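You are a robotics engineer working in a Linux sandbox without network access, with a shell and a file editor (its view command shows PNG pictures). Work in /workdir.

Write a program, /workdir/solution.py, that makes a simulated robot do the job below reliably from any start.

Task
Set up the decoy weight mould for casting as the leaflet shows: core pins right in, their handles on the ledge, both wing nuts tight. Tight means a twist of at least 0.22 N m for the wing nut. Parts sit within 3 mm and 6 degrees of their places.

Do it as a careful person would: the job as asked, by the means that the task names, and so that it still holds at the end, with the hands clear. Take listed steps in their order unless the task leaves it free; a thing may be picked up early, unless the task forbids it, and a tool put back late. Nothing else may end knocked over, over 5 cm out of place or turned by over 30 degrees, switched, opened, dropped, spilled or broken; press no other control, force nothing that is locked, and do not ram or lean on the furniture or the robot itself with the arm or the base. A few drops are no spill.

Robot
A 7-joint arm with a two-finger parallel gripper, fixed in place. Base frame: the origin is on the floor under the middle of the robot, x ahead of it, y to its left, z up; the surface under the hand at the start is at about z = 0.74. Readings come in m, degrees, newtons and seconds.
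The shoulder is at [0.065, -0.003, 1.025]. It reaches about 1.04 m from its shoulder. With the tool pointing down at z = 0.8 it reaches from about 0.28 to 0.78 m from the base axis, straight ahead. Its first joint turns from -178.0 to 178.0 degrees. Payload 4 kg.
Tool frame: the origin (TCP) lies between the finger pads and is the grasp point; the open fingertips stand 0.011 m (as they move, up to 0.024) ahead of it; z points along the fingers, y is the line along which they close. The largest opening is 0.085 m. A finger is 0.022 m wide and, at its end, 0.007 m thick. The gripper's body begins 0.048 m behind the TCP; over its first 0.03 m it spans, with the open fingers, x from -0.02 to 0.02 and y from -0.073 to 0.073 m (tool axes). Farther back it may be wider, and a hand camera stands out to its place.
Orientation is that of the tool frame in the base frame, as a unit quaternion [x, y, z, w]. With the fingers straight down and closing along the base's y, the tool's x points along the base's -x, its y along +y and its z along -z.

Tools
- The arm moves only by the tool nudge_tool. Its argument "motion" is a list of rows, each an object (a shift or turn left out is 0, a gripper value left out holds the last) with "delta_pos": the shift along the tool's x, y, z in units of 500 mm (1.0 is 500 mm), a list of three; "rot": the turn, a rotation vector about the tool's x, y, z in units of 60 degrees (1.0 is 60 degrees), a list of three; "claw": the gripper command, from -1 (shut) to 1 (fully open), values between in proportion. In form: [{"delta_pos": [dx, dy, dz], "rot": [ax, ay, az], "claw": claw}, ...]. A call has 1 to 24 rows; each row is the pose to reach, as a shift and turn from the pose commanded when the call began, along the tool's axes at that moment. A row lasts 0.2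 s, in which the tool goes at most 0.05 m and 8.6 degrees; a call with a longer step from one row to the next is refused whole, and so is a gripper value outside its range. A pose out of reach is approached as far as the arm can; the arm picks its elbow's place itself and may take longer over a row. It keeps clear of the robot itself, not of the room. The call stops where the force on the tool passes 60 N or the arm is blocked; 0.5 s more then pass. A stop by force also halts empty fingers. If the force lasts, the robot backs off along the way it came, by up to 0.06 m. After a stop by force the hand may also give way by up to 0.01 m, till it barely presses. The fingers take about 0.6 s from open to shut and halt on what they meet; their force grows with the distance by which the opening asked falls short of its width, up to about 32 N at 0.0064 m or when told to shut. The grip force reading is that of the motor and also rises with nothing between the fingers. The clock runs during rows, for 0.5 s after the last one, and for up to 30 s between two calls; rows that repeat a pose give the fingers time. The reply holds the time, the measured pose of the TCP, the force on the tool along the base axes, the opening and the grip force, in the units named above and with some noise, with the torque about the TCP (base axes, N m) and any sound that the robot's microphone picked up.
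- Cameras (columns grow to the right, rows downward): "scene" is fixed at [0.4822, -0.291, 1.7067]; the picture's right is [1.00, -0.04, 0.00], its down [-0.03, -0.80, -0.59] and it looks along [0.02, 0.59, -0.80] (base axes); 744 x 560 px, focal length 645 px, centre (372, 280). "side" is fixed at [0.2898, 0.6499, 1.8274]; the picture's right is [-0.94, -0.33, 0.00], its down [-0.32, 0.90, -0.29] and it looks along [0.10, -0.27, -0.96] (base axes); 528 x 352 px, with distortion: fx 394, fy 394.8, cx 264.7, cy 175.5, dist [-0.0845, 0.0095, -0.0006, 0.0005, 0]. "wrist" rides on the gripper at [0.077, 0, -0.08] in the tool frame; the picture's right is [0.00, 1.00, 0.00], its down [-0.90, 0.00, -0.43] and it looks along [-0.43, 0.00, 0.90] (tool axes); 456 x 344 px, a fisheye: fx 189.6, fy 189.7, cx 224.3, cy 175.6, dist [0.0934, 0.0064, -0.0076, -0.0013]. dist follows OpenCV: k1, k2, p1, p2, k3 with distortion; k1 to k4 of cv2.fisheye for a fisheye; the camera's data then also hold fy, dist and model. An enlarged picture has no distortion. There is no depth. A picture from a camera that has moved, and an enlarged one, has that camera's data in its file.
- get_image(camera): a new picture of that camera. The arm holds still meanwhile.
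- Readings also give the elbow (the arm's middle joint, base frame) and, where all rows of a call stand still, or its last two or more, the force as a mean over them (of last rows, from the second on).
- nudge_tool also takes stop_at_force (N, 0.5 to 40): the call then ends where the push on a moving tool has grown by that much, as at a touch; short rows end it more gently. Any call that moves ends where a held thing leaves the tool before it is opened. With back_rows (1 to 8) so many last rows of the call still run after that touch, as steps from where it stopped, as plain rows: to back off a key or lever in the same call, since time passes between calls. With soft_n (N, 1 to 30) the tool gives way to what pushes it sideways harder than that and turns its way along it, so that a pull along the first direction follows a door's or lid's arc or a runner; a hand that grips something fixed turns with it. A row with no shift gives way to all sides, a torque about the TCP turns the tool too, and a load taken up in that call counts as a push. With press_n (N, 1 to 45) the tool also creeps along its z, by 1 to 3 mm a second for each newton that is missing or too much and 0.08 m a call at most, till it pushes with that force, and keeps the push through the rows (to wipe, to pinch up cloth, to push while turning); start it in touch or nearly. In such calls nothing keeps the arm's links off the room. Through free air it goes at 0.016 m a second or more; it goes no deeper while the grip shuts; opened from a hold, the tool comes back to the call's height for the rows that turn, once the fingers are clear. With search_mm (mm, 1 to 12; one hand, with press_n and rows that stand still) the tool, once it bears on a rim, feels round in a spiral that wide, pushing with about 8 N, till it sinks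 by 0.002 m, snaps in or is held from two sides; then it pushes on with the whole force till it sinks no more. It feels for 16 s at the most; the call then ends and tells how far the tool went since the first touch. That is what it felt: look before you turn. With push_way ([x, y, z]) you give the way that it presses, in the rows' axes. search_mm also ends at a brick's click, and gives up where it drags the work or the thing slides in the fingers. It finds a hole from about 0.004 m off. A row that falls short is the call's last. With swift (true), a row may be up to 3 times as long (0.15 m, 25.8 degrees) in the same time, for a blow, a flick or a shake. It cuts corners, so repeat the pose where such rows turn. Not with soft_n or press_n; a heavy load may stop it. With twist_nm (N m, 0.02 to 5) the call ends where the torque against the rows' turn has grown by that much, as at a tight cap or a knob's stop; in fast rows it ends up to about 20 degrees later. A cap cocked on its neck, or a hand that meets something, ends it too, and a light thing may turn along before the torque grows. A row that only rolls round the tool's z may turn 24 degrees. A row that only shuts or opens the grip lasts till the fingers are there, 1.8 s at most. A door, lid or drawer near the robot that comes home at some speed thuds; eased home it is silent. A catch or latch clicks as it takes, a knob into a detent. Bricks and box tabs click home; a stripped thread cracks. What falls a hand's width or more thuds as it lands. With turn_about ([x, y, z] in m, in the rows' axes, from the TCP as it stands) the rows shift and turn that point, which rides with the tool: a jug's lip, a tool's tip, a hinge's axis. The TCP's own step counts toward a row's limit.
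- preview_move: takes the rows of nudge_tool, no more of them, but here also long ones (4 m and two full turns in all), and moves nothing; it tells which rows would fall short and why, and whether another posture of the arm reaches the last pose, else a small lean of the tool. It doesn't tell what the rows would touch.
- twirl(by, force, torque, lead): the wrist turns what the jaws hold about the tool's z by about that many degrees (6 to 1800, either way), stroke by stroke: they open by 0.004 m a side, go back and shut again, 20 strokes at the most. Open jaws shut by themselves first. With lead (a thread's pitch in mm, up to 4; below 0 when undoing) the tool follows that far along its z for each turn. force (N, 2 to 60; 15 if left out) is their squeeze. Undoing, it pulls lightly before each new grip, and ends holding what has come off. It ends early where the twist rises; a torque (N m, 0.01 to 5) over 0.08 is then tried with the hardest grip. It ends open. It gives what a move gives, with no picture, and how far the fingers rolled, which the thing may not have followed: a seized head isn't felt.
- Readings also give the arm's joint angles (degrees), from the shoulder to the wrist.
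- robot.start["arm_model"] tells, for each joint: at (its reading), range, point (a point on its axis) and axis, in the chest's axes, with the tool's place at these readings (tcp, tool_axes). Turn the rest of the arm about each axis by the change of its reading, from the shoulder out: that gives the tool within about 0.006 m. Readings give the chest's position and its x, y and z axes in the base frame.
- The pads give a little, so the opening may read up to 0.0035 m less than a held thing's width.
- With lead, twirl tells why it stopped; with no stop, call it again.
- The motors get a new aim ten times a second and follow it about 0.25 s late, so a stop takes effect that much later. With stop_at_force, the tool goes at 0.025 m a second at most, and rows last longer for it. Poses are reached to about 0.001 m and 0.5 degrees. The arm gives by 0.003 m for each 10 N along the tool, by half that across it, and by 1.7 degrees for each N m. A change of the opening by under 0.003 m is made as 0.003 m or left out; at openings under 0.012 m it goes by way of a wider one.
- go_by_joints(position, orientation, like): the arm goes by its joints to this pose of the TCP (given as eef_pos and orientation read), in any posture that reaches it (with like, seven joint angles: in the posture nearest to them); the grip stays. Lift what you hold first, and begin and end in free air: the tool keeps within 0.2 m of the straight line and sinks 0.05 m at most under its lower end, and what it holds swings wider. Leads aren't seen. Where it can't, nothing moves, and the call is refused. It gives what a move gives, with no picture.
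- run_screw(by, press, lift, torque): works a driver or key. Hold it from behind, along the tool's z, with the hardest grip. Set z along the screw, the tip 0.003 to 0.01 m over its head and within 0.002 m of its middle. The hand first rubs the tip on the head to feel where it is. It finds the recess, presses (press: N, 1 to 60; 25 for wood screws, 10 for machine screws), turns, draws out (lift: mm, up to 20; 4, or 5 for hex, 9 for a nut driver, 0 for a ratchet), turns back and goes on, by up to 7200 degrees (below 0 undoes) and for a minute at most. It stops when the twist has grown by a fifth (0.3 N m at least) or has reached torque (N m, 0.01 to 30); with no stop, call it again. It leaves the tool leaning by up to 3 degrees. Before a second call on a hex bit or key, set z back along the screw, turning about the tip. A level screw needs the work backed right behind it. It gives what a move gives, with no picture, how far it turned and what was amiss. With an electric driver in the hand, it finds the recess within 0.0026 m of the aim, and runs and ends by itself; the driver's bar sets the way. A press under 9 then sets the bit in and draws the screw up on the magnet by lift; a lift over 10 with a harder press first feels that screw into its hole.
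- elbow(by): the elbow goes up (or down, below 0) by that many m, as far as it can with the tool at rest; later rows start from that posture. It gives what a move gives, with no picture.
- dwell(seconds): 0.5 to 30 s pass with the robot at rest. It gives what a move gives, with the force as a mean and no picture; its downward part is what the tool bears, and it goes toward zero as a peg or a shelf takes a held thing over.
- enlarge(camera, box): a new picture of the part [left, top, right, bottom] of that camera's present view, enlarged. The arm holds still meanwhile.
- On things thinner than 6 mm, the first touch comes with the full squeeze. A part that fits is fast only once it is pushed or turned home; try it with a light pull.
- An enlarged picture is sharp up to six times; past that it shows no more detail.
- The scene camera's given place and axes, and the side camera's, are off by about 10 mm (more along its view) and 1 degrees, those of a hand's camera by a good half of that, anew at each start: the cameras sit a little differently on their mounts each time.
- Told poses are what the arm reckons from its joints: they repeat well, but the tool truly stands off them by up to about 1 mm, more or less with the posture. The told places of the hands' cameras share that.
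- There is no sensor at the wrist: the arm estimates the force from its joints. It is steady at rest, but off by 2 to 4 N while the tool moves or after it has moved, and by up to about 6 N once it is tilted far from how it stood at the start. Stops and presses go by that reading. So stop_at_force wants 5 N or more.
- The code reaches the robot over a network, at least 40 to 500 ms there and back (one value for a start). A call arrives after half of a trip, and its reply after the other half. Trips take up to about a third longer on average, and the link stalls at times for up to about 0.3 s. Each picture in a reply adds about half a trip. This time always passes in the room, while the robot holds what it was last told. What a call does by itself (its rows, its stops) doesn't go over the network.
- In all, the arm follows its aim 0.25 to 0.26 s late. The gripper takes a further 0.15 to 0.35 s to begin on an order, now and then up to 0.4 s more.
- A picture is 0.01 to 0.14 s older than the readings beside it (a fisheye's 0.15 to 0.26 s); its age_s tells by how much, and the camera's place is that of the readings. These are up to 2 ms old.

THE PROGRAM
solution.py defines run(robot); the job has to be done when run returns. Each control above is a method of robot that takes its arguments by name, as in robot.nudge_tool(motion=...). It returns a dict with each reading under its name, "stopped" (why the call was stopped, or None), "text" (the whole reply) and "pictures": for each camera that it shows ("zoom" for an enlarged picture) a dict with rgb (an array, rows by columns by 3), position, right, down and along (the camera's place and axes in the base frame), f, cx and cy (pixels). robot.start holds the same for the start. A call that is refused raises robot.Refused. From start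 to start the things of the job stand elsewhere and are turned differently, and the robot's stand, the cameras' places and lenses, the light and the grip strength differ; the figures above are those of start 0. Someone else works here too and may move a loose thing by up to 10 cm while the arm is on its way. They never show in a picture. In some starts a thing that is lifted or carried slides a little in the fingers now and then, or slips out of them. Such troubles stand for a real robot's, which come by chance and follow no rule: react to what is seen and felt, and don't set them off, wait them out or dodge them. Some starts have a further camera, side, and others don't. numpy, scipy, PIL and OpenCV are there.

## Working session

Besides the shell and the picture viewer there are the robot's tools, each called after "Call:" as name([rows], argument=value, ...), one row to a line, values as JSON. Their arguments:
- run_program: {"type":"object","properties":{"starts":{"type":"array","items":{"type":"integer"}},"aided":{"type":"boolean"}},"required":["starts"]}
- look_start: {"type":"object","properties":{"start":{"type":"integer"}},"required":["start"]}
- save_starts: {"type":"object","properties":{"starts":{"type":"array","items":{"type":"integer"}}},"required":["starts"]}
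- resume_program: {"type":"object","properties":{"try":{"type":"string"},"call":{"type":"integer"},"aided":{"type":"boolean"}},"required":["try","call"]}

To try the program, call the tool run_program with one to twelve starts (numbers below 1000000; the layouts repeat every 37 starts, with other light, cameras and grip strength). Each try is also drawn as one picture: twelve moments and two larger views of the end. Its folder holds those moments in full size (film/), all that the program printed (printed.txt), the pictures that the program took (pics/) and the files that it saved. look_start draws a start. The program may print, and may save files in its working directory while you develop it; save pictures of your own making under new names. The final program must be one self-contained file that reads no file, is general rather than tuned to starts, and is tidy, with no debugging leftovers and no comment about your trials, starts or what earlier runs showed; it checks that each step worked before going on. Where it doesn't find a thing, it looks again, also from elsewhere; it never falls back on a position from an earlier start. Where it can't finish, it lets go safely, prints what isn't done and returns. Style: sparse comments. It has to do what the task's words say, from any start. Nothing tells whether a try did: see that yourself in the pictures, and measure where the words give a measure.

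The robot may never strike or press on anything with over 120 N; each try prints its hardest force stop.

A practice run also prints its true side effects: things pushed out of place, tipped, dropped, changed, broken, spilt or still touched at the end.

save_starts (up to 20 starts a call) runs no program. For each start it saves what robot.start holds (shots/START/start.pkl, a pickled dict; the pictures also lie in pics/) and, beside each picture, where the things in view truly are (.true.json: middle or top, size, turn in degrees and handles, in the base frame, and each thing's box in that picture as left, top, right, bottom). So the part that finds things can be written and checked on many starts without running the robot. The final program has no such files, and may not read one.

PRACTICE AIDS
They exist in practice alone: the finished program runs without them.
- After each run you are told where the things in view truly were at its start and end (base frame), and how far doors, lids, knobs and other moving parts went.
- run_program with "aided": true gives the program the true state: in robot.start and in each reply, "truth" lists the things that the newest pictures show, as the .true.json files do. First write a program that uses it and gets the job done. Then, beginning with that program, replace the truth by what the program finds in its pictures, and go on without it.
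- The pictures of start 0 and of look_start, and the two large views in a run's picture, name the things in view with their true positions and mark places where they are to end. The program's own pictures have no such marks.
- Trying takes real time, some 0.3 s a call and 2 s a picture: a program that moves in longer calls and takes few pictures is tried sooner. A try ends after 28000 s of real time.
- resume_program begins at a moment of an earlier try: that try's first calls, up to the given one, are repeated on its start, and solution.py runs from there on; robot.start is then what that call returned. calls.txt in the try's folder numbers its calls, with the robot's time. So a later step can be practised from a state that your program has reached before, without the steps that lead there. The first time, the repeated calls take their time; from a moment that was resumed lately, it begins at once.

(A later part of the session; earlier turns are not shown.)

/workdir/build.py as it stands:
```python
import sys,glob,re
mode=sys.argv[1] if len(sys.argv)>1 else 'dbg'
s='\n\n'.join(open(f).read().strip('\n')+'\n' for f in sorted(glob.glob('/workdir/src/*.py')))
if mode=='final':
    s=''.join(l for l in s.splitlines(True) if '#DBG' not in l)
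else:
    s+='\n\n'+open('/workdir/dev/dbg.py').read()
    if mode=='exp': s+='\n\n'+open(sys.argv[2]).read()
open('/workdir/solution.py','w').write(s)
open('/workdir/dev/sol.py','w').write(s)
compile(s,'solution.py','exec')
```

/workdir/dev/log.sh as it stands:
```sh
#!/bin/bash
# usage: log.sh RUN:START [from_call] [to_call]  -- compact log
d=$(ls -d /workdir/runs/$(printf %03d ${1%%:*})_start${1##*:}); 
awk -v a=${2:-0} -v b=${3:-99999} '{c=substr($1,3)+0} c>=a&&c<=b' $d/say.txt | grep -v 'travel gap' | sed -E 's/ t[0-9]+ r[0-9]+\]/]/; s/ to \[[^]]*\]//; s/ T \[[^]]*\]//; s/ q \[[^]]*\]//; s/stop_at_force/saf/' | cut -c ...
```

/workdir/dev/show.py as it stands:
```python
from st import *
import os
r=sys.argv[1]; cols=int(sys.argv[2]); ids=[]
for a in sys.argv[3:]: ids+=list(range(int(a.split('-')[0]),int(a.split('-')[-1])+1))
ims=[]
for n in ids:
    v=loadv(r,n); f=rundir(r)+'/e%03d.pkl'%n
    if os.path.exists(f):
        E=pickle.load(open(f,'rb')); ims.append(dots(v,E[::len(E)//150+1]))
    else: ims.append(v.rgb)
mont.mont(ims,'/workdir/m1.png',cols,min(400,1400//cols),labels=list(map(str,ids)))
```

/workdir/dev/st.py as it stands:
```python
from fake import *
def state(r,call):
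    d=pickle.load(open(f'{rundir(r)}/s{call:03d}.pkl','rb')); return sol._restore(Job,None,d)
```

```bash
cd /workdir; grep -E "confirm|TROUBLE|draw|down|plan mould|gather" runs/040_start305/say.txt | sed -E 's/ t[0-9]+ r[0-9]+\]/]/' | cut -c1-130 | head -70; W=170 bash dev/log.sh 40:305 140 200 | grep -E "rows|elbow|posture" | head -60
```

```text
[c48] down [-0.13,0.53,-0.53] -0.0003749
[c51] confirm 21 guide pin 0 [0.01,0.13,0.04] 0.4722 -0 [0.3,-0.2,-0.7] 
[c54] confirm 23 guide pin 0 [0.29,0.31,-0.] 0.6786 -0 [0.4,0.2,0.3] 
[c69] down [0.23,0.62,0.01] 0.000308
[c72] confirm 28 guide pin 0 [0.15,-0.08,0.07] 0.5233 0 [0.1,0.3,0.1] 
[c86] down [-0.79,0.31,0.43] 0.0005875
[c89] confirm 33 core pin 0 [-0.6,0.49,-0.02] 0.6853 -0.5 [-0.5,0.5,-0.2] 
[c103] down [0.18,-0.11,0.32] 0.000413
[c106] confirm 38 core pin 0 [0.92,-0.37,-0.25] 0.6932 -0.1 [0.3,-0.2,0.2] 
[c120] down [-0.45,0.17,0.29] 0.0002423
[c123] confirm 43 core pin 0 [-0.16,0.2,-0.06] 0.72 -0.3 [-0.5,0.1,-0.1] 
[c138] down [-0.46,0.33,0.28] 0.0002193
[c141] confirm 48 core pin 0 [-0.28,0.08,-0.13] 0.6667 -0.1 [-0.2,0.2,-0.1] 
[c144] confirm 50 guide pin 0 [0.28,0.31,0.02] 0.6071 -0 [0.4,0.6,-0.3] 
[c145] confirm 51 guide pin 0 [0.22,0.03,-0.01] 0.7232 0 [-0.,0.4,0.7] 
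[c146] confirm 52 core pin 0 [-0.54,0.7,0.04] 0.7444 -0.4 [-0.6,0.8,-0.1] 
[c147] confirm 53 core pin 0 [-0.47,-0.14,0.03] 0.7218 -1.3 [-0.9,0.2,0.2] 
[c148] confirm 54 core pin 0 [-0.76,-0.08,0.08] 0.7848 -1.4 [-1.,0.1,-0.1] 
[c149] confirm 55 core pin 0 [-0.28,0.15,0.01] 0.7333 -0.1 [-0.3,0.5,0.4] 
[c151] draw 0.6082 23 (-0.075, 0) None
[c161] plan mould top lean 8 slack 0.018 cost 0.9093
[c174] down [-0.77,0.15,0.86] 0.001515
[c178] confirm 62 mould top 0 [-0.18,-0.04,-0.11] 0.8744 0.1 [0.1,-0.1,-0.2] 
[c192] down [-0.76,-0.51,-0.17] -0.0003325
[c195] confirm 67 brass collar 0 [0.16,-0.4,0.2] 0.6556 -0 [-0.3,-0.3,0.8] 
[c209] down [0.18,0.02,-0.11] 0.0005473
[c212] confirm 72 brass collar 0 [0.25,0.55,-0.2] 0.5747 -0 [0.4,0.4,-0.5] 
[c215] confirm 74 brass collar 0 [-0.06,-0.34,-0.06] 0.6023 -0 [0.5,-0.6,0.3] 
[c216] confirm 75 brass collar 0 [0.54,-0.11,-0.03] 0.6023 -0 [0.8,-0.3,-0.3] 
[c304] confirm 81 brass collar 0 [0.61,-0.05,0.03] 0.6477 -0 [0.6,-0.1,-0.1] 
[c404] down [0.63,-0.67,1.56] 0.001603
[c408] confirm 90 pouring cup 0 [-0.21,-0.64,-0.14] 0.6505 -0 [-0.1,-0.8,-0.1] 
[c421] down [0.56,-0.12,0.6] 0.0007125
[c424] confirm 95 pouring cup 0 [0.28,0.44,0.47] 0.6323 0 [0.1,0.1,-0.4] 
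[c438] down [0.45,0.21,0.35] 0.0007222
[c441] confirm 100 pouring cup 0 [-0.03,0.63,0.38] 0.5585 0 [-0.2,0.4,-0.6] 
[c456] down [0.,0.19,0.85] 0.001408
[c459] confirm 105 pouring cup 0 [-0.71,-0.17,-0.02] 0.6866 0 [-0.6,-0.,0.1] 
[c462] confirm 107 pouring cup 0 [-0.25,-0.5,-0.08] 0.7442 -0 [0.3,-0.7,0.6] 
[c463] confirm 108 pouring cup 0 [-0.03,-0.25,-0.23] 0.8242 0 [0.4,0.3,-0.1] 
[c464] confirm 109 pouring cup 0 [0.04,0.21,0.18] 0.7701 0 [0.3,0.5,-0.3] 
[c465] confirm 110 pouring cup 0 [-0.24,-0.42,-0.04] 0.7807 0 [-0.3,0.2,-0.] 
[c140] rows 5  err [0.1,-0.2,0.3] [0.,-0.1,0.] F [0.5,-0.7,-0.3] w 0.0211  
[c142] rows 6  err [0.1,0.6,-0.3] [0.,-0.1,0.3] F [0.63,-1.57,0.17] w 0.0853  
[c150] rows 11  err [-0.5,-1.,0.3] [-0.2,0.2,-0.1] F [-0.44,-3.38,-0.44] w 0.0853  
[c152] rows 3  err [-1.,0.7,-1.6] [-0.,-0.2,-0.1] F [0.77,-2.77,-0.74] w 0.0704  
[c154] rows 9 {'saf': 8} err [-0.3,-0.5,0.7] [0.2,0.3,0.4] F [-0.9,-2.9,-1.2] w 0.0704  
[c155] rows 3  err [0.1,-0.3,1.1] [0.2,0.3,0.4] F [-1.53,-2.24,-1.37] w 0.0521  
[c156] rows 23 {'saf': 25} err [-0.4,0.7,-1.1] [-0.,-0.1,-0.1] F [1.5,-1.4,-0.9] w 0.0521  
[c157] rows 3  err [-0.6,1.1,-0.1] [-0.1,-0.1,-0.2] F [1.52,-1.7,-1.2] w 0.0701  
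[c158] rows 1  err [-0.8,1.3,-0.3] [0.,0.,0.] F [0.4,-2.9,-0.9] w 0.0701  
[c159] rows 3  err [-0.5,1.,0.] [0.,0.,0.] F [0.8,-1.8,-1.7] w 0.0701  
[c160] rows 6  err [-0.3,0.1,-0.] [-0.2,-0.2,-0.3] F [1.53,-1.97,0.29] w 0.0849  
[c162] rows 5  err [-0.6,-0.7,-0.1] [0.2,0.1,0.1] F [-0.13,-2.14,0.66] w 0.0701  
[c164] rows 3  err [0.6,0.1,-0.1] [0.2,0.1,0.1] F [0.06,-1.83,-0.89] w 0.0701  
[c165] rows 5 {'saf': 8} err [-0.3,0.3,-0.7] [-0.4,0.2,-0.] F [0.3,-2.2,1.5] w 0.0701  
[c166] rows 3  err [-0.4,0.1,0.4] [-0.4,0.2,-0.] F [0.64,-1.17,1.53] w 0.0521  
[c167] rows 5 {'saf': 20} err [0.1,0.1,-0.2] [0.,0.,0.] F [-0.6,-3.9,-5.1] w 0.0521  
[c168] rows 24  err [-0.7,0.4,-0.6] [-0.1,0.,-0.2] F [0.9,-3.8,-3.9] w 0.0521  
[c169] rows 24  err [0.3,0.1,-1.6] [-0.2,0.1,0.2] F [0.3,-3.3,-4.8] w 0.0521  
[c170] rows 13  err [-0.1,0.4,-1.5] [-0.3,-0.2,-0.1] F [0.55,-2.39,-4.44] w 0.0521  
[c173] rows 3  err [0.4,-0.4,-0.3] [0.2,0.1,-0.2] F [-1.3,-1.8,-4.8] w 0.0521  
[c174] rows 23 {'saf': 7} err [0.,0.8,2.5] [-0.2,0.1,0.3] F [-0.5,-2.3,2.1] w 0.0521  
[c175] rows 5 {'saf': 18} err [0.,0.,9.4] [0.,0.,0.] F [-3.1,-4.3,15.1] w 0.0521  
[c176] rows 3  err [-0.4,-0.1,9.5] [0.3,0.,0.] F [0.35,-1.79,0.26] w 0.0567  
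[c177] rows 5  err [-0.8,-0.1,-2.7] [0.,0.,0.] F [1.,-3.4,-0.4] w 0.0567  
[c179] rows 11  err [-0.3,-0.3,-0.9] [0.2,-0.,0.] F [0.77,-2.74,-0.16] w 0.0849  
[c181] rows 4  err [-0.,-0.3,0.1] [-0.,0.1,0.4] F [0.6,-2.6,1.1] w 0.045  
[c183] rows 3  err [0.4,0.3,-0.3] [-0.,0.1,-0.1] F [0.25,-2.88,-0.18] w 0.04  
[c184] rows 5 {'saf': 8} err [0.3,-0.2,-0.6] [-0.,0.,-0.1] F [0.6,-3.2,-0.2] w 0.04  
[c185] rows 3  err [0.4,0.5,0.7] [0.,-0.3,-0.1] F [-0.35,-2.39,0.58] w 0.022  
[c186] rows 5 {'saf': 20} err [0.1,0.3,0.3] [-0.1,0.1,-0.] F [1.8,-1.6,-1.1] w 0.022  
[c187] rows 24  err [-0.2,-0.,-0.7] [0.,-0.5,-0.4] F [2.3,-2.5,0.1] w 0.022  
[c188] rows 6  err [0.4,0.7,-1.] [0.,-0.5,-0.3] F [0.04,-3.02,0.47] w 0.022  
[c191] rows 2  err [-0.1,0.4,0.4] [-0.1,-0.,0.2] F [-1.2,-1.3,-0.5] w 0.022  
[c192] rows 12 {'saf': 7} err [-0.4,-0.3,0.7] [-0.1,0.,-0.2] F [0.2,-4.,3.2] w 0.022  
[c193] rows 3  err [-0.4,-0.3,-0.3] [-0.1,0.,-0.2] F [0.57,-2.66,1.49] w 0.0267  
[c194] rows 5  err [-0.2,-0.4,-0.7] [0.,-0.1,-0.] F [0.2,-1.9,-2.2] w 0.0267  
[c196] rows 10  err [-0.2,-0.1,-0.4] [-0.,0.1,0.2] F [0.65,-1.63,0.71] w 0.0853  
[c198] rows 4  err [0.5,-0.,0.1] [-0.2,-0.,-0.2] F [0.4,-0.5,1.7] w 0.0453  
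[c200] rows 3  err [-0.4,0.5,0.2] [0.4,-0.1,-0.2] F [-0.86,-2.09,-1.83] w 0.04  
```

View /workdir/runs/040_start305/film.png

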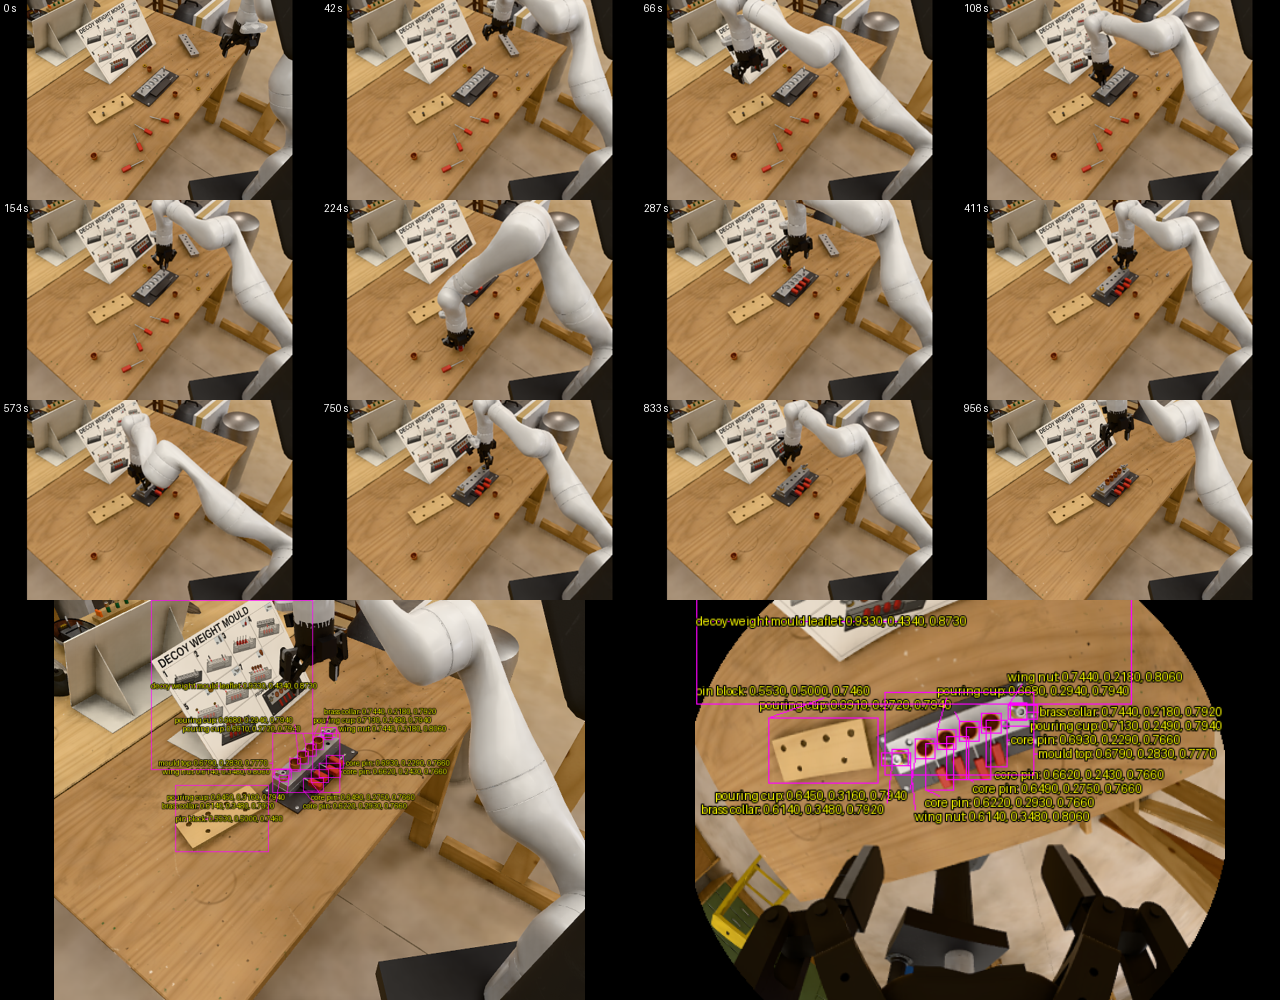

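```bash
cd /workdir && python3 dev/show.py 40:305 4 60-62 65 66 70 71 73 80 89 106 107
```

```text
(no output)
```

View /workdir/m1.png

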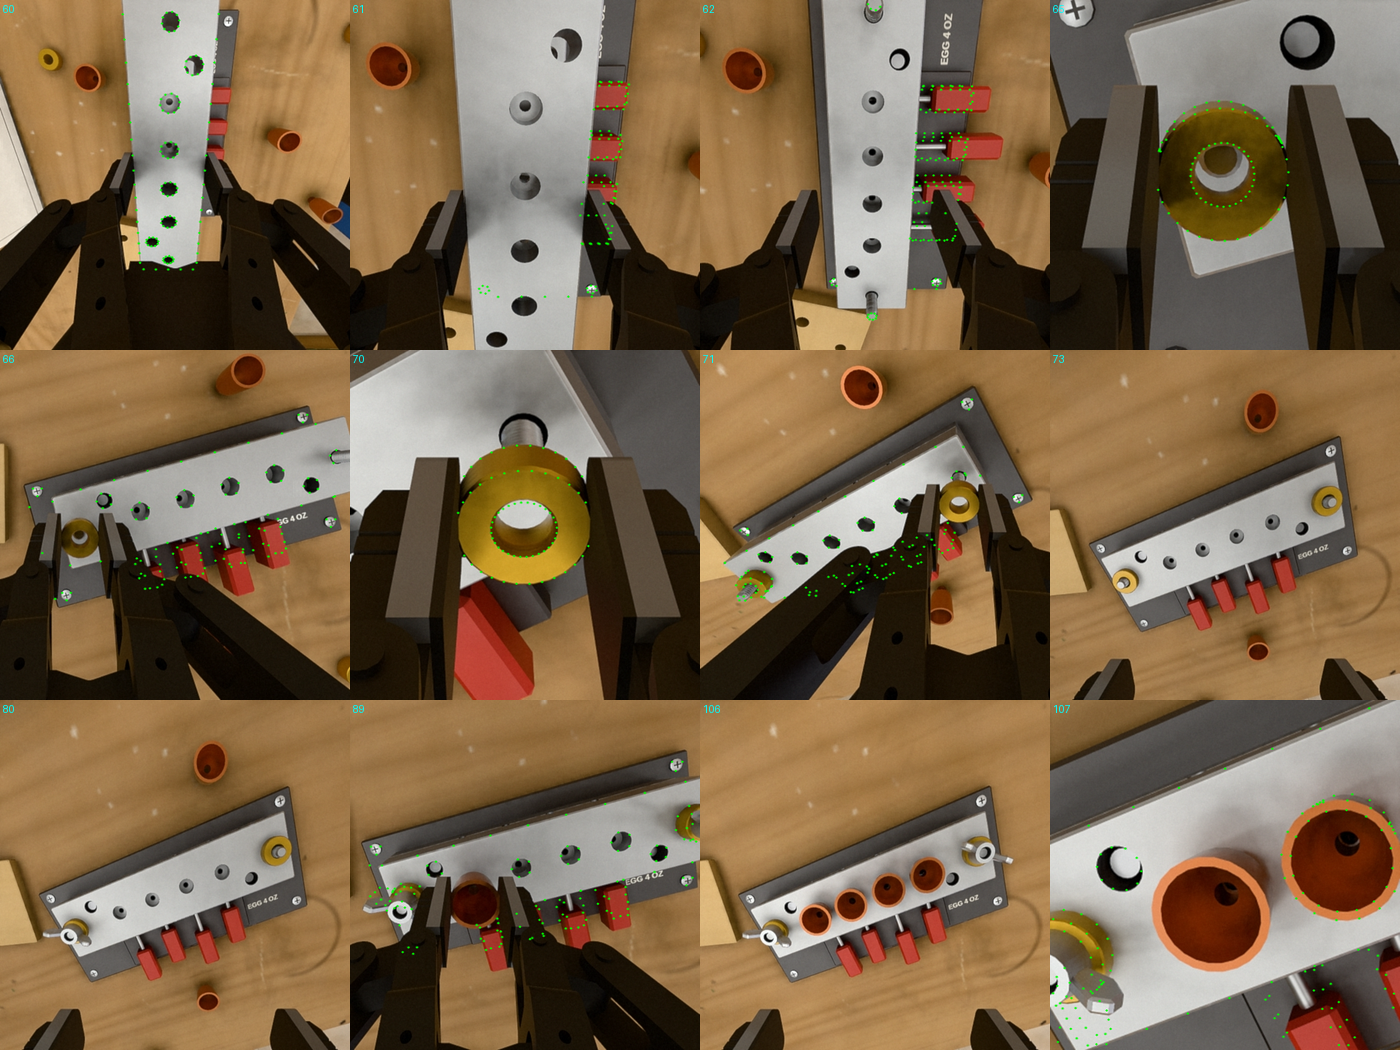

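```bash
cd /workdir && sed -n '172,180p' runs/040_start305/calls.txt | cut -c1-260; grep -E "^\[c17[2-7] " runs/040_start305/say.txt | cut -c1-330; cat > /tmp/nop.py <<'EOF'
def run(robot):
    print(robot.start['text'])
EOF
python3 build.py exp /tmp/nop.py
```

```text
172 341.9 s enlarge
173 343.4 s nudge_tool
174 348.7 s nudge_tool
175 350.4 s nudge_tool
176 353.0 s nudge_tool
177 355.5 s nudge_tool
178 355.7 s enlarge
179 358.9 s nudge_tool
180 359.1 s enlarge
[c172 t341 r357] sight 61 [-0.41,-0.,-0.66,-0.11,-0.32,-0.17] 0.3582
[c173 t343 r359] rows 3  to [0.6777,0.2822,0.8381] err [0.4,-0.4,-0.3] [0.2,0.1,-0.2] F [-1.3,-1.8,-4.8] T [0.34,-0.2,-0.18] w 0.0521 q [13,47,71,-70]  
[c174 t349 r366] rows 23 {'stop_at_force': 7} to [0.6777,0.2822,0.7961] err [0.,0.8,2.5] [-0.2,0.1,0.3] F [-0.5,-2.3,2.1] T [0.4,-0.03,0.09] w 0.0521 q [13,49,67,-70]  
[c174 t349 r366] down [-0.77,0.15,0.86] 0.001515
[c175 t350 r369] rows 5 {'stop_at_force': 18} to [0.6777,0.283,0.7891] err [0.,0.,9.4] [0.,0.,0.] F [-3.1,-4.3,15.1] T [0.35,0.17,0.09] w 0.0521 q [13,48,67,-70]  
[c176 t353 r374] rows 3  to [0.6777,0.283,0.7891] err [-0.4,-0.1,9.5] [0.3,0.,0.] F [0.35,-1.79,0.26] T [0.29,0.07,-0.1] w 0.0567 q [13,49,67,-70]  
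[c177 t356 r375] rows 5  to [0.6773,0.2829,0.8386] err [-0.8,-0.1,-2.7] [0.,0.,0.] F [1.,-3.4,-0.4] T [0.47,0.29,-0.13] w 0.0567 q [13,47,71,-70]  
```

Call:
resume_program(try="040_start305", call=175)

```text
start 305: the program ran to its end; ended at 350 s after 0 calls; force stops 0; side effects: mould top is still touched; picture: runs/041_start305/film.png
truly, at the start (base frame, m): guide pin middle [0.509, 0.533, 0.76], turned -60.0 degrees; guide pin middle [0.559, 0.446, 0.76], turned -60.0 degrees; core pin middle [0.252, 0.419, 0.748], turned -160.0 degrees; pouring cup middle [0.453, 0.207, 0.755], turned 112.0 degrees; core pin middle [0.354, 0.394, 0.748], turned -73.0 degrees; pouring cup middle [0.306, 0.568, 0.755], turned 30.0 degrees; core pin middle [0.413, 0.364, 0.748], turned -41.0 degrees; pouring cup middle [0.78, 0.292, 0.755], turned -141.0 degrees; core pin middle [0.455, 0.287, 0.748], turned -28.0 degrees; pouring cup middle [0.582, 0.19, 0.755], turned 79.0 degrees; mould top middle [0.97, 0.034, 0.751], turned -171.0 degrees; brass collar middle [0.829, 0.313, 0.744], turned -13.0 degrees; brass collar middle [0.616, 0.063, 0.744], turned -103.0 degrees; wing nut middle [0.704, -0.011, 0.75], turned 144.0 degrees; wing nut middle [0.714, 0.047, 0.75], turned -32.0 degrees
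truly, at the end (base frame, m): guide pin middle [0.718, 0.224, 0.766], turned -90.0 degrees; core pin middle [0.7, 0.237, 0.766], turned -45.0 degrees; pouring cup middle [0.453, 0.207, 0.755], turned 112.0 degrees; core pin middle [0.677, 0.26, 0.766], turned -46.0 degrees; pouring cup middle [0.306, 0.568, 0.755], turned 30.0 degrees; core pin middle [0.655, 0.282, 0.766], turned -46.0 degrees; pouring cup middle [0.78, 0.292, 0.755], turned -141.0 degrees; core pin middle [0.632, 0.305, 0.766], turned -45.0 degrees; pouring cup middle [0.582, 0.19, 0.755], turned 79.0 degrees; mould top middle [0.678, 0.283, 0.777], turned 135.0 degrees; brass collar middle [0.829, 0.313, 0.744], turned -13.0 degrees; brass collar middle [0.616, 0.063, 0.744], turned -103.0 degrees; wing nut middle [0.704, -0.011, 0.75], turned 144.0 degrees; wing nut middle [0.714, 0.047, 0.75], turned -32.0 degrees; pin block middle [0.553, 0.5, 0.746], turned -60.0 degrees; decoy weight mould leaflet middle [0.933, 0.434, 0.873], turned -43.0 degrees
t: 350.4
eef_pos: [0.6776, 0.2835, 0.7993]
orientation: [0.922, -0.38, 0.063, 0.028]
wrist_force: [-3.1, -4.3, 15.1]
ft_torque: [0.35, 0.17, 0.09]
gripper_width: 0.0521
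grip_force: 24.5
joint angles: [32.6, 62.8, 13.0, 48.5, -4.3, 67.1, -70.0]
elbow: [0.379, 0.1968, 1.216]
joints allow a turn about the tool's z of: [120.0, -270.0]
chest position: [-0.0003, -0.0002, 1.0248]
chest axes: [[1.0, 0.0, 0.0003], [0.0, 1.0, 0.0002], [-0.0003, -0.0002, 1.0]]
```

```bash
cd /workdir && wc -l src/*.py && cat src/i_job.py
```

```text
  120 src/a_head.py
  145 src/b_view.py
  280 src/c_things.py
  193 src/d_spot.py
  165 src/e_arm.py
   77 src/f_room.py
  343 src/g_cell.py
  375 src/h_hand.py
  284 src/i_job.py
 1982 total
def leant(pose, pivot):
    """The pose, leant about the pivot towards the robot as little as the arm needs."""
    axis = np.cross(heading(bearing(pivot - SHOULDER)), EZ)
    options = [Pose(pivot, turn(lean * DEG * axis)) * pose.shifted(-pivot) for lean in np.arange(0, 12, 0.25)]
    return next((option for option in options if reachable(option, REACH - 0.003)), options[-1])


class Job(Handler):
    """The leaflet's steps."""

    def __init__(self, robot):
        super().__init__(robot)
        self.steps = [(kind, i) for kind in (Pin, Core, Top, Collar, Nut, Cup) for i in range(kind.count)]
        self.fitted = {}

    def to_do(self):
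        return [step for step in self.steps if step not in self.fitted]

    def make_way(self, thing, view):
        """Brings a thing that can't be taken as it lies to where it can."""
        if isinstance(thing, Top) and apart(thing.middle(), SHOULDER) > 0.7:
            blocker, way = self.draw_nearer(thing, view)
            if blocker is not None:
                self.move_aside(*self.find(type(blocker), blocker.middle()), way)
        else:
            self.move_aside(thing, view)

    def move_aside(self, thing, view, avoid=()):
        """Moves the thing by its proper grip; else a loose neighbour that is in the way; else the thing by any grip."""
        if self.shift(thing, view, avoid):
            return
        middle = thing.middle()
        gaps = {other: min(solid.distance(middle) for solid in other.shape()) for other in self.things
                if not other.done and other is not thing and not isinstance(other, Block)}
        for other in sorted(gaps, key=gaps.get)[:1]:
            if gaps[other] < thing.size + 0.04 and self.shift(*self.find(type(other), other.middle()), [middle]):
                return
        patch = view.hit(np.argwhere(view.covered(thing.shape(), 0))[::5, ::-1], middle[2])
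        patch[:, 2] = self.level(middle, thing) + 0.008
        self.forget(thing)
        self.gather(type(thing), patch)
        self.retrieve()

    def fetch(self, kind, goals, near):
        """Takes a thing of the kind in such a way that it can be brought to one of the goals; gives that goal."""
        for attempt in range(8):
            thing, view = self.find(kind, near)
            plan = None if thing.rest else self.plan(thing, goals, kind.entry + 0.008, kind.roll, kind.most_lean)
            if plan is None:
                self.make_way(thing, view)
            elif self.pick(thing, view, *plan[:2]):
                return plan[2]
            near = thing.middle()
        raise Trouble(f'a {kind.name} could not be taken')

    def sight(self, view, point, but=None):
        """How far the mould stands off its reckoned place near the point, as the view shows it."""
        parts = [thing for thing in self.things if thing.done and thing not in (self.leaflet, but)]
        edges = np.vstack([self.seen(view, thing) for thing in parts])
        if len(edges) < 10:
            return np.zeros(3)
        here = Pose(point)
        edges = placed(edges, here.inv())
        sigma = [0.001] * 3 + [0.002] * 3
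        x, share = fit_edges([view], lambda x: [placed(edges, here.nudged(x))], sigma, (5, 4, 3, 2, 2))
        dbg('sight', view.n, np.round(x * 1e3, 2), share)  #DBG
        dbg_mark(view, placed(edges, here.nudged(x)))  #DBG
        return x[:3]

    def aim(self, goal):
        """Gives the tool's pose with the held thing home, from a look at it and one at the mould."""
        if not self.in_hand():
            raise Trouble(f'a {self.held.name} sits askew in the fingers')
        view = self.arm.look((goal.p + self.base.pose.p) / 2, 0.11)
        tool = goal.shifted(self.sight(view, goal.p)) * self.inside.inv()
        room = clearance([tool], hand_balls(self.arm.width), self.solids())[0]
        if room < -0.002 or not reachable(tool, REACH + 0.004):
            raise Trouble(f'a {self.held.name} slid too far in the fingers')
        return tool

    def insert(self, goal):
        """Lowers the held thing into its place, feeling for it if need be, and lets go. Gives the tool's pose there."""
        arm, thing = self.arm, self.held
        for attempt in range(3):
            tool = self.aim(goal)
            aside = thing.aside * (1 + attempt / 3) * self.base.pose.R[:, 1]
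            heights = np.linspace(thing.entry + 0.001, 0.002, int(thing.entry / 0.002) + 1)
            down = [tool.shifted(z * EZ + aside * (z < 0.016)) for z in heights]
            down += [tool.shifted(z * EZ) for z in (0.002, 0.0005, -0.001)]
            arm.line(down[0].shifted(0.002 * EZ), 0.002, rest=1)
            arm.rows(down, stop_at_force=7)
            self.keep()
            gap = (arm.pose.p - tool.p)[2]
            dbg('down', np.round(goal.local((arm.pose * self.inside).p) * 1e3, 2), gap)  #DBG
            search = thing.round and attempt > 0 and gap > thing.entry - 0.003
            if search:
                arm.rows([arm.aim] * 4, True, press_n=8, search_mm=1 + 2 * attempt, push_way=(-arm.pose.R[2]).tolist())
            if search or 0.0015 < gap < thing.entry - 0.003:
                arm.rise(tool.p[2] - arm.pose.p[2] - 0.008, 0.002, stop_at_force=18)
            self.keep()
            if (arm.pose.p - tool.p)[2] < 0.0018 and apart(arm.pose.p, tool.p) < (0.006 if search else 0.0025):
                grip = arm.pose
                self.let_go()
                return grip
            arm.line(tool.shifted((thing.entry + 0.007) * EZ), 0.005, loaded=True)
            self.keep()
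        raise Trouble(f'a {thing.name} would not go in')

    def start_thread(self, goal):
        """Sets the held nut on its stud and turns it till it holds against a light pull; gives the stud's place."""
        arm = self.arm
        for attempt in range(3):
            tool = self.aim(goal)
            stud = (tool * self.inside).p
            arm.line(tool.shifted((Nut.entry + 0.003) * EZ), 0.002, rest=1)
            arm.line(tool, 0.002, stop_at_force=6)
            self.keep()
            dbg('on stud', np.round(goal.local((arm.pose * self.inside).p) * 1e3, 2))  #DBG
            start, pivot = arm.pose, stud + Nut.entry * EZ
            angles = np.arange(0, min(attitude(start)[1] + 95 * DEG, np.pi), 7.5 * DEG)
            arm.rows([leant(flat(pivot, -a) * start.shifted(-pivot), pivot) for a in angles],
                     press_n=6 + 3 * attempt, push_way=(-start.R[2]).tolist())
            low = arm.pose.p[2]
            arm.rise(0.006, 0.001, stop_at_force=12)
            self.keep()
            dbg('pull', arm.pose.p[2] - low, 'sank', start.p[2] - low)  #DBG
            if arm.pose.p[2] - low < 0.002:
                return stud
            arm.rise(0.005)
            arm.line(tool.shifted((Nut.entry + 0.007) * EZ))
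            self.keep()
        raise Trouble('a wing nut would not take the thread')

    def tighten(self, stud):
        """Runs the nut down by half turns till the torque shows that it is tight."""
        arm, nut = self.arm, self.held
        self.held, nut.pose = None, Pose(stud)
        out, high, idle, careful = bearing(stud - SHOULDER), Nut.entry - 0.0006, [], False
        point, width, past = nut.hold
        upright = Pose(stud + (point[2] - past + fingertip(width)) * EZ, downward(out))
        home = leant(upright.shifted(high * EZ), stud + (high + 0.003) * EZ).shifted(-high * EZ)

        def at(roll):
            return Pose(home.p + high * EZ, home.R @ turn(-roll * EZ))

        def rolled():
            return -bearing(home.R.T @ arm.pose.R[:, 0])

        def sweep(end):
            return [at(roll) for roll in np.linspace(rolled(), end, int(abs(end - rolled()) / (15 * DEG)) + 2)]

        arm.grip(0.054)
        arm.line(at(rolled()), 0.003, loaded=True)
        for stroke in range(24):
            if stroke:
                arm.grip(0.054)
            first = wrap(rolled() - 30 * DEG, np.pi) + 30 * DEG
            arm.rows(sweep(first), loaded=True)
            if np.linalg.norm(arm.pose.p - at(first).p) > 0.0012:
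                arm.line(at(first), rest=1)
            idle.append(arm.twist)
            arm.aim = arm.pose
            arm.grip(0)
            if arm.width < 0.008:
                raise Trouble('a wing nut is not on its stud')
            twists, firm = [0.0], False
            while rolled() > -(126 if firm else 86) * DEG:
                roll = rolled()
                step = 2.5 * DEG if firm else 15 * DEG if careful or high < 0.0014 else roll + np.pi / 2
                pause = [at(roll - step)] if step < 0.3 else []
                stopped = not arm.rows(sweep(roll - step) + pause, loaded=True, twist_nm=0.7)
                high = max(high - PITCH * (roll - rolled()) / (2 * np.pi), 0.0)
                careful = careful or stopped
                twists.append(arm.twist - np.mean(idle))
                firm = max(twists[-2:]) > FIRM
                dbg('twist', arm.twist, np.mean(idle), 'high', high, 'stroke', stroke, np.round(twists[-6:], 2), 3) if firm or stopped else 0  #DBG
                if min(twists[-6:]) > FIRM or min(twists[-3:]) > FIRM and np.mean(twists[-3:]) > FIRM + 0.1:
                    nut.pose = flat(stud, bearing(arm.pose.R[:, 0]))
                    arm.grip(0.045)
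                    arm.rise(0.04, loaded=True)
                    arm.raise_elbow()
                    return
        raise Trouble('a wing nut would not get tight')

    def shows(self, view, thing):
        """Whether the view shows the thing in its place on the mould."""
        goal = thing.pose.shifted(self.sight(view, thing.pose.p, thing))
        edges = placed(self.seen(view, thing), thing.pose.inv())
        sigma = [0.001, 0.001, 0.0005, 0, 0, 0 if thing.round else 0.05]
        pose, share = max(fit_pose([view], lambda eye: edges, goal, sigma, (14, 10, 8, 6, 4, 3, 2)),
                          snap(view, lambda eye: edges, goal, sigma, 0.0025), key=lambda fit: fit[1])
        off = goal.inv() * pose
        dbg('confirm', view.n, thing.name, 0, np.round(off.p * 1e3, 2), share, round(bearing(off.R[:, 0]) / DEG, 1), np.round(thing.pose.local(pose.p) * 1e3, 1), _truth(self, thing))  #DBG
        return share > thing.sure and np.linalg.norm(off.p) < thing.play and angle_between(goal, pose) < 3 * DEG

    def confirm(self, thing):
        """Looks for the thing in its place, from where the hand is and, if need be, from above."""
        half = max(0.035, 1.9 * thing.size)
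        if self.shows(self.arm.look(thing.pose.p, half), thing):
            return True
        view = self.view(thing.pose(thing.height * EZ), max(0.17, 1.6 * half), half)
        return view is not None and self.shows(view, thing)

    def fit(self, kind, index):
        goals = [self.base.pose * flat(kind.places[index], a * DEG) for a in range(0, 360, kind.spin)]
        goal = self.fetch(kind, goals, goals[0].p)
        thing = self.held
        self.travel((goal * self.inside.inv()).shifted((kind.entry + 0.007) * EZ))
        dbg_state(self)  #DBG
        if kind is Nut:
            self.tighten(self.start_thread(goal))
        else:
            grip = self.insert(goal)
            thing.pose = goal
            if not self.confirm(thing):
                self.travel(grip.shifted(0.05 * EZ), thing.hold.width + 0.006)
                if not self.take(thing, grip, 0.006, kind.entry + 0.01):
                    self.forget(thing)
                    self.lost = kind, goal.p
                raise Trouble(f'a {kind.name} is not seen in its place')
        thing.done = True
        self.fitted[kind, index] = thing

    def review(self):
        """Looks over the mould, and strikes off what lies open to view but is no longer in its place."""
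        self.before = self.overview()
        for (kind, index), thing in list(self.fitted.items()):
            cover = {Pin: (Top, 0), Core: (Top, 0), Top: (Collar, 0), Collar: (Nut, index), Nut: (Nut, index)}.get(kind)
            if cover not in self.fitted and not self.confirm(thing):
                del self.fitted[kind, index]
                self.forget(thing)
                self.lost = kind, thing.middle()
                raise Trouble(f'a {kind.name} has left its place')

    def advance(self):
        """Clears up after any mishap, then takes the next step. False once there is none."""
        if self.held is not None:
            self.put_back()
        if self.lost is not None:
            self.retrieve()
        if not self.fitted:
            self.survey()
        if self.setbacks or not self.to_do() or self.to_do()[0][0].colour == 'steel':
            self.review()
        for step in self.to_do()[:1]:
            self.fit(*step)
            return True
        return False

    def finish(self):
        for _ in range(45):
            dbg_state(self)  #DBG
            try:
                if not self.advance():
                    return
                self.setbacks = 0
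            except (Trouble, self.arm.robot.Refused) as trouble:
                dbg('TROUBLE', trouble)  #DBG
                self.setbacks += 1
                if self.setbacks > 5:
                    raise
        raise Trouble('too much went wrong')

    def withdraw(self):
        """Sets down whatever is still held and lifts the hand clear."""
        try:
            if self.held is not None:
                self.put_back()
        except (Trouble, self.arm.robot.Refused):
            if self.held is not None:
                self.lower_here()
        self.arm.line(within_reach(self.arm.pose.shifted(0.1 * EZ)), 0.03)


def run(robot):
    job = Job(robot)
    try:
        job.find_mould()
        job.finish()
        print('The mould is set up.')
    except (Trouble, robot.Refused) as trouble:
        left = [kind.name for kind, i in job.to_do()]
        print(f'Stopped, as {trouble}. Not fitted: {", ".join(left)}.')
    job.withdraw()
```

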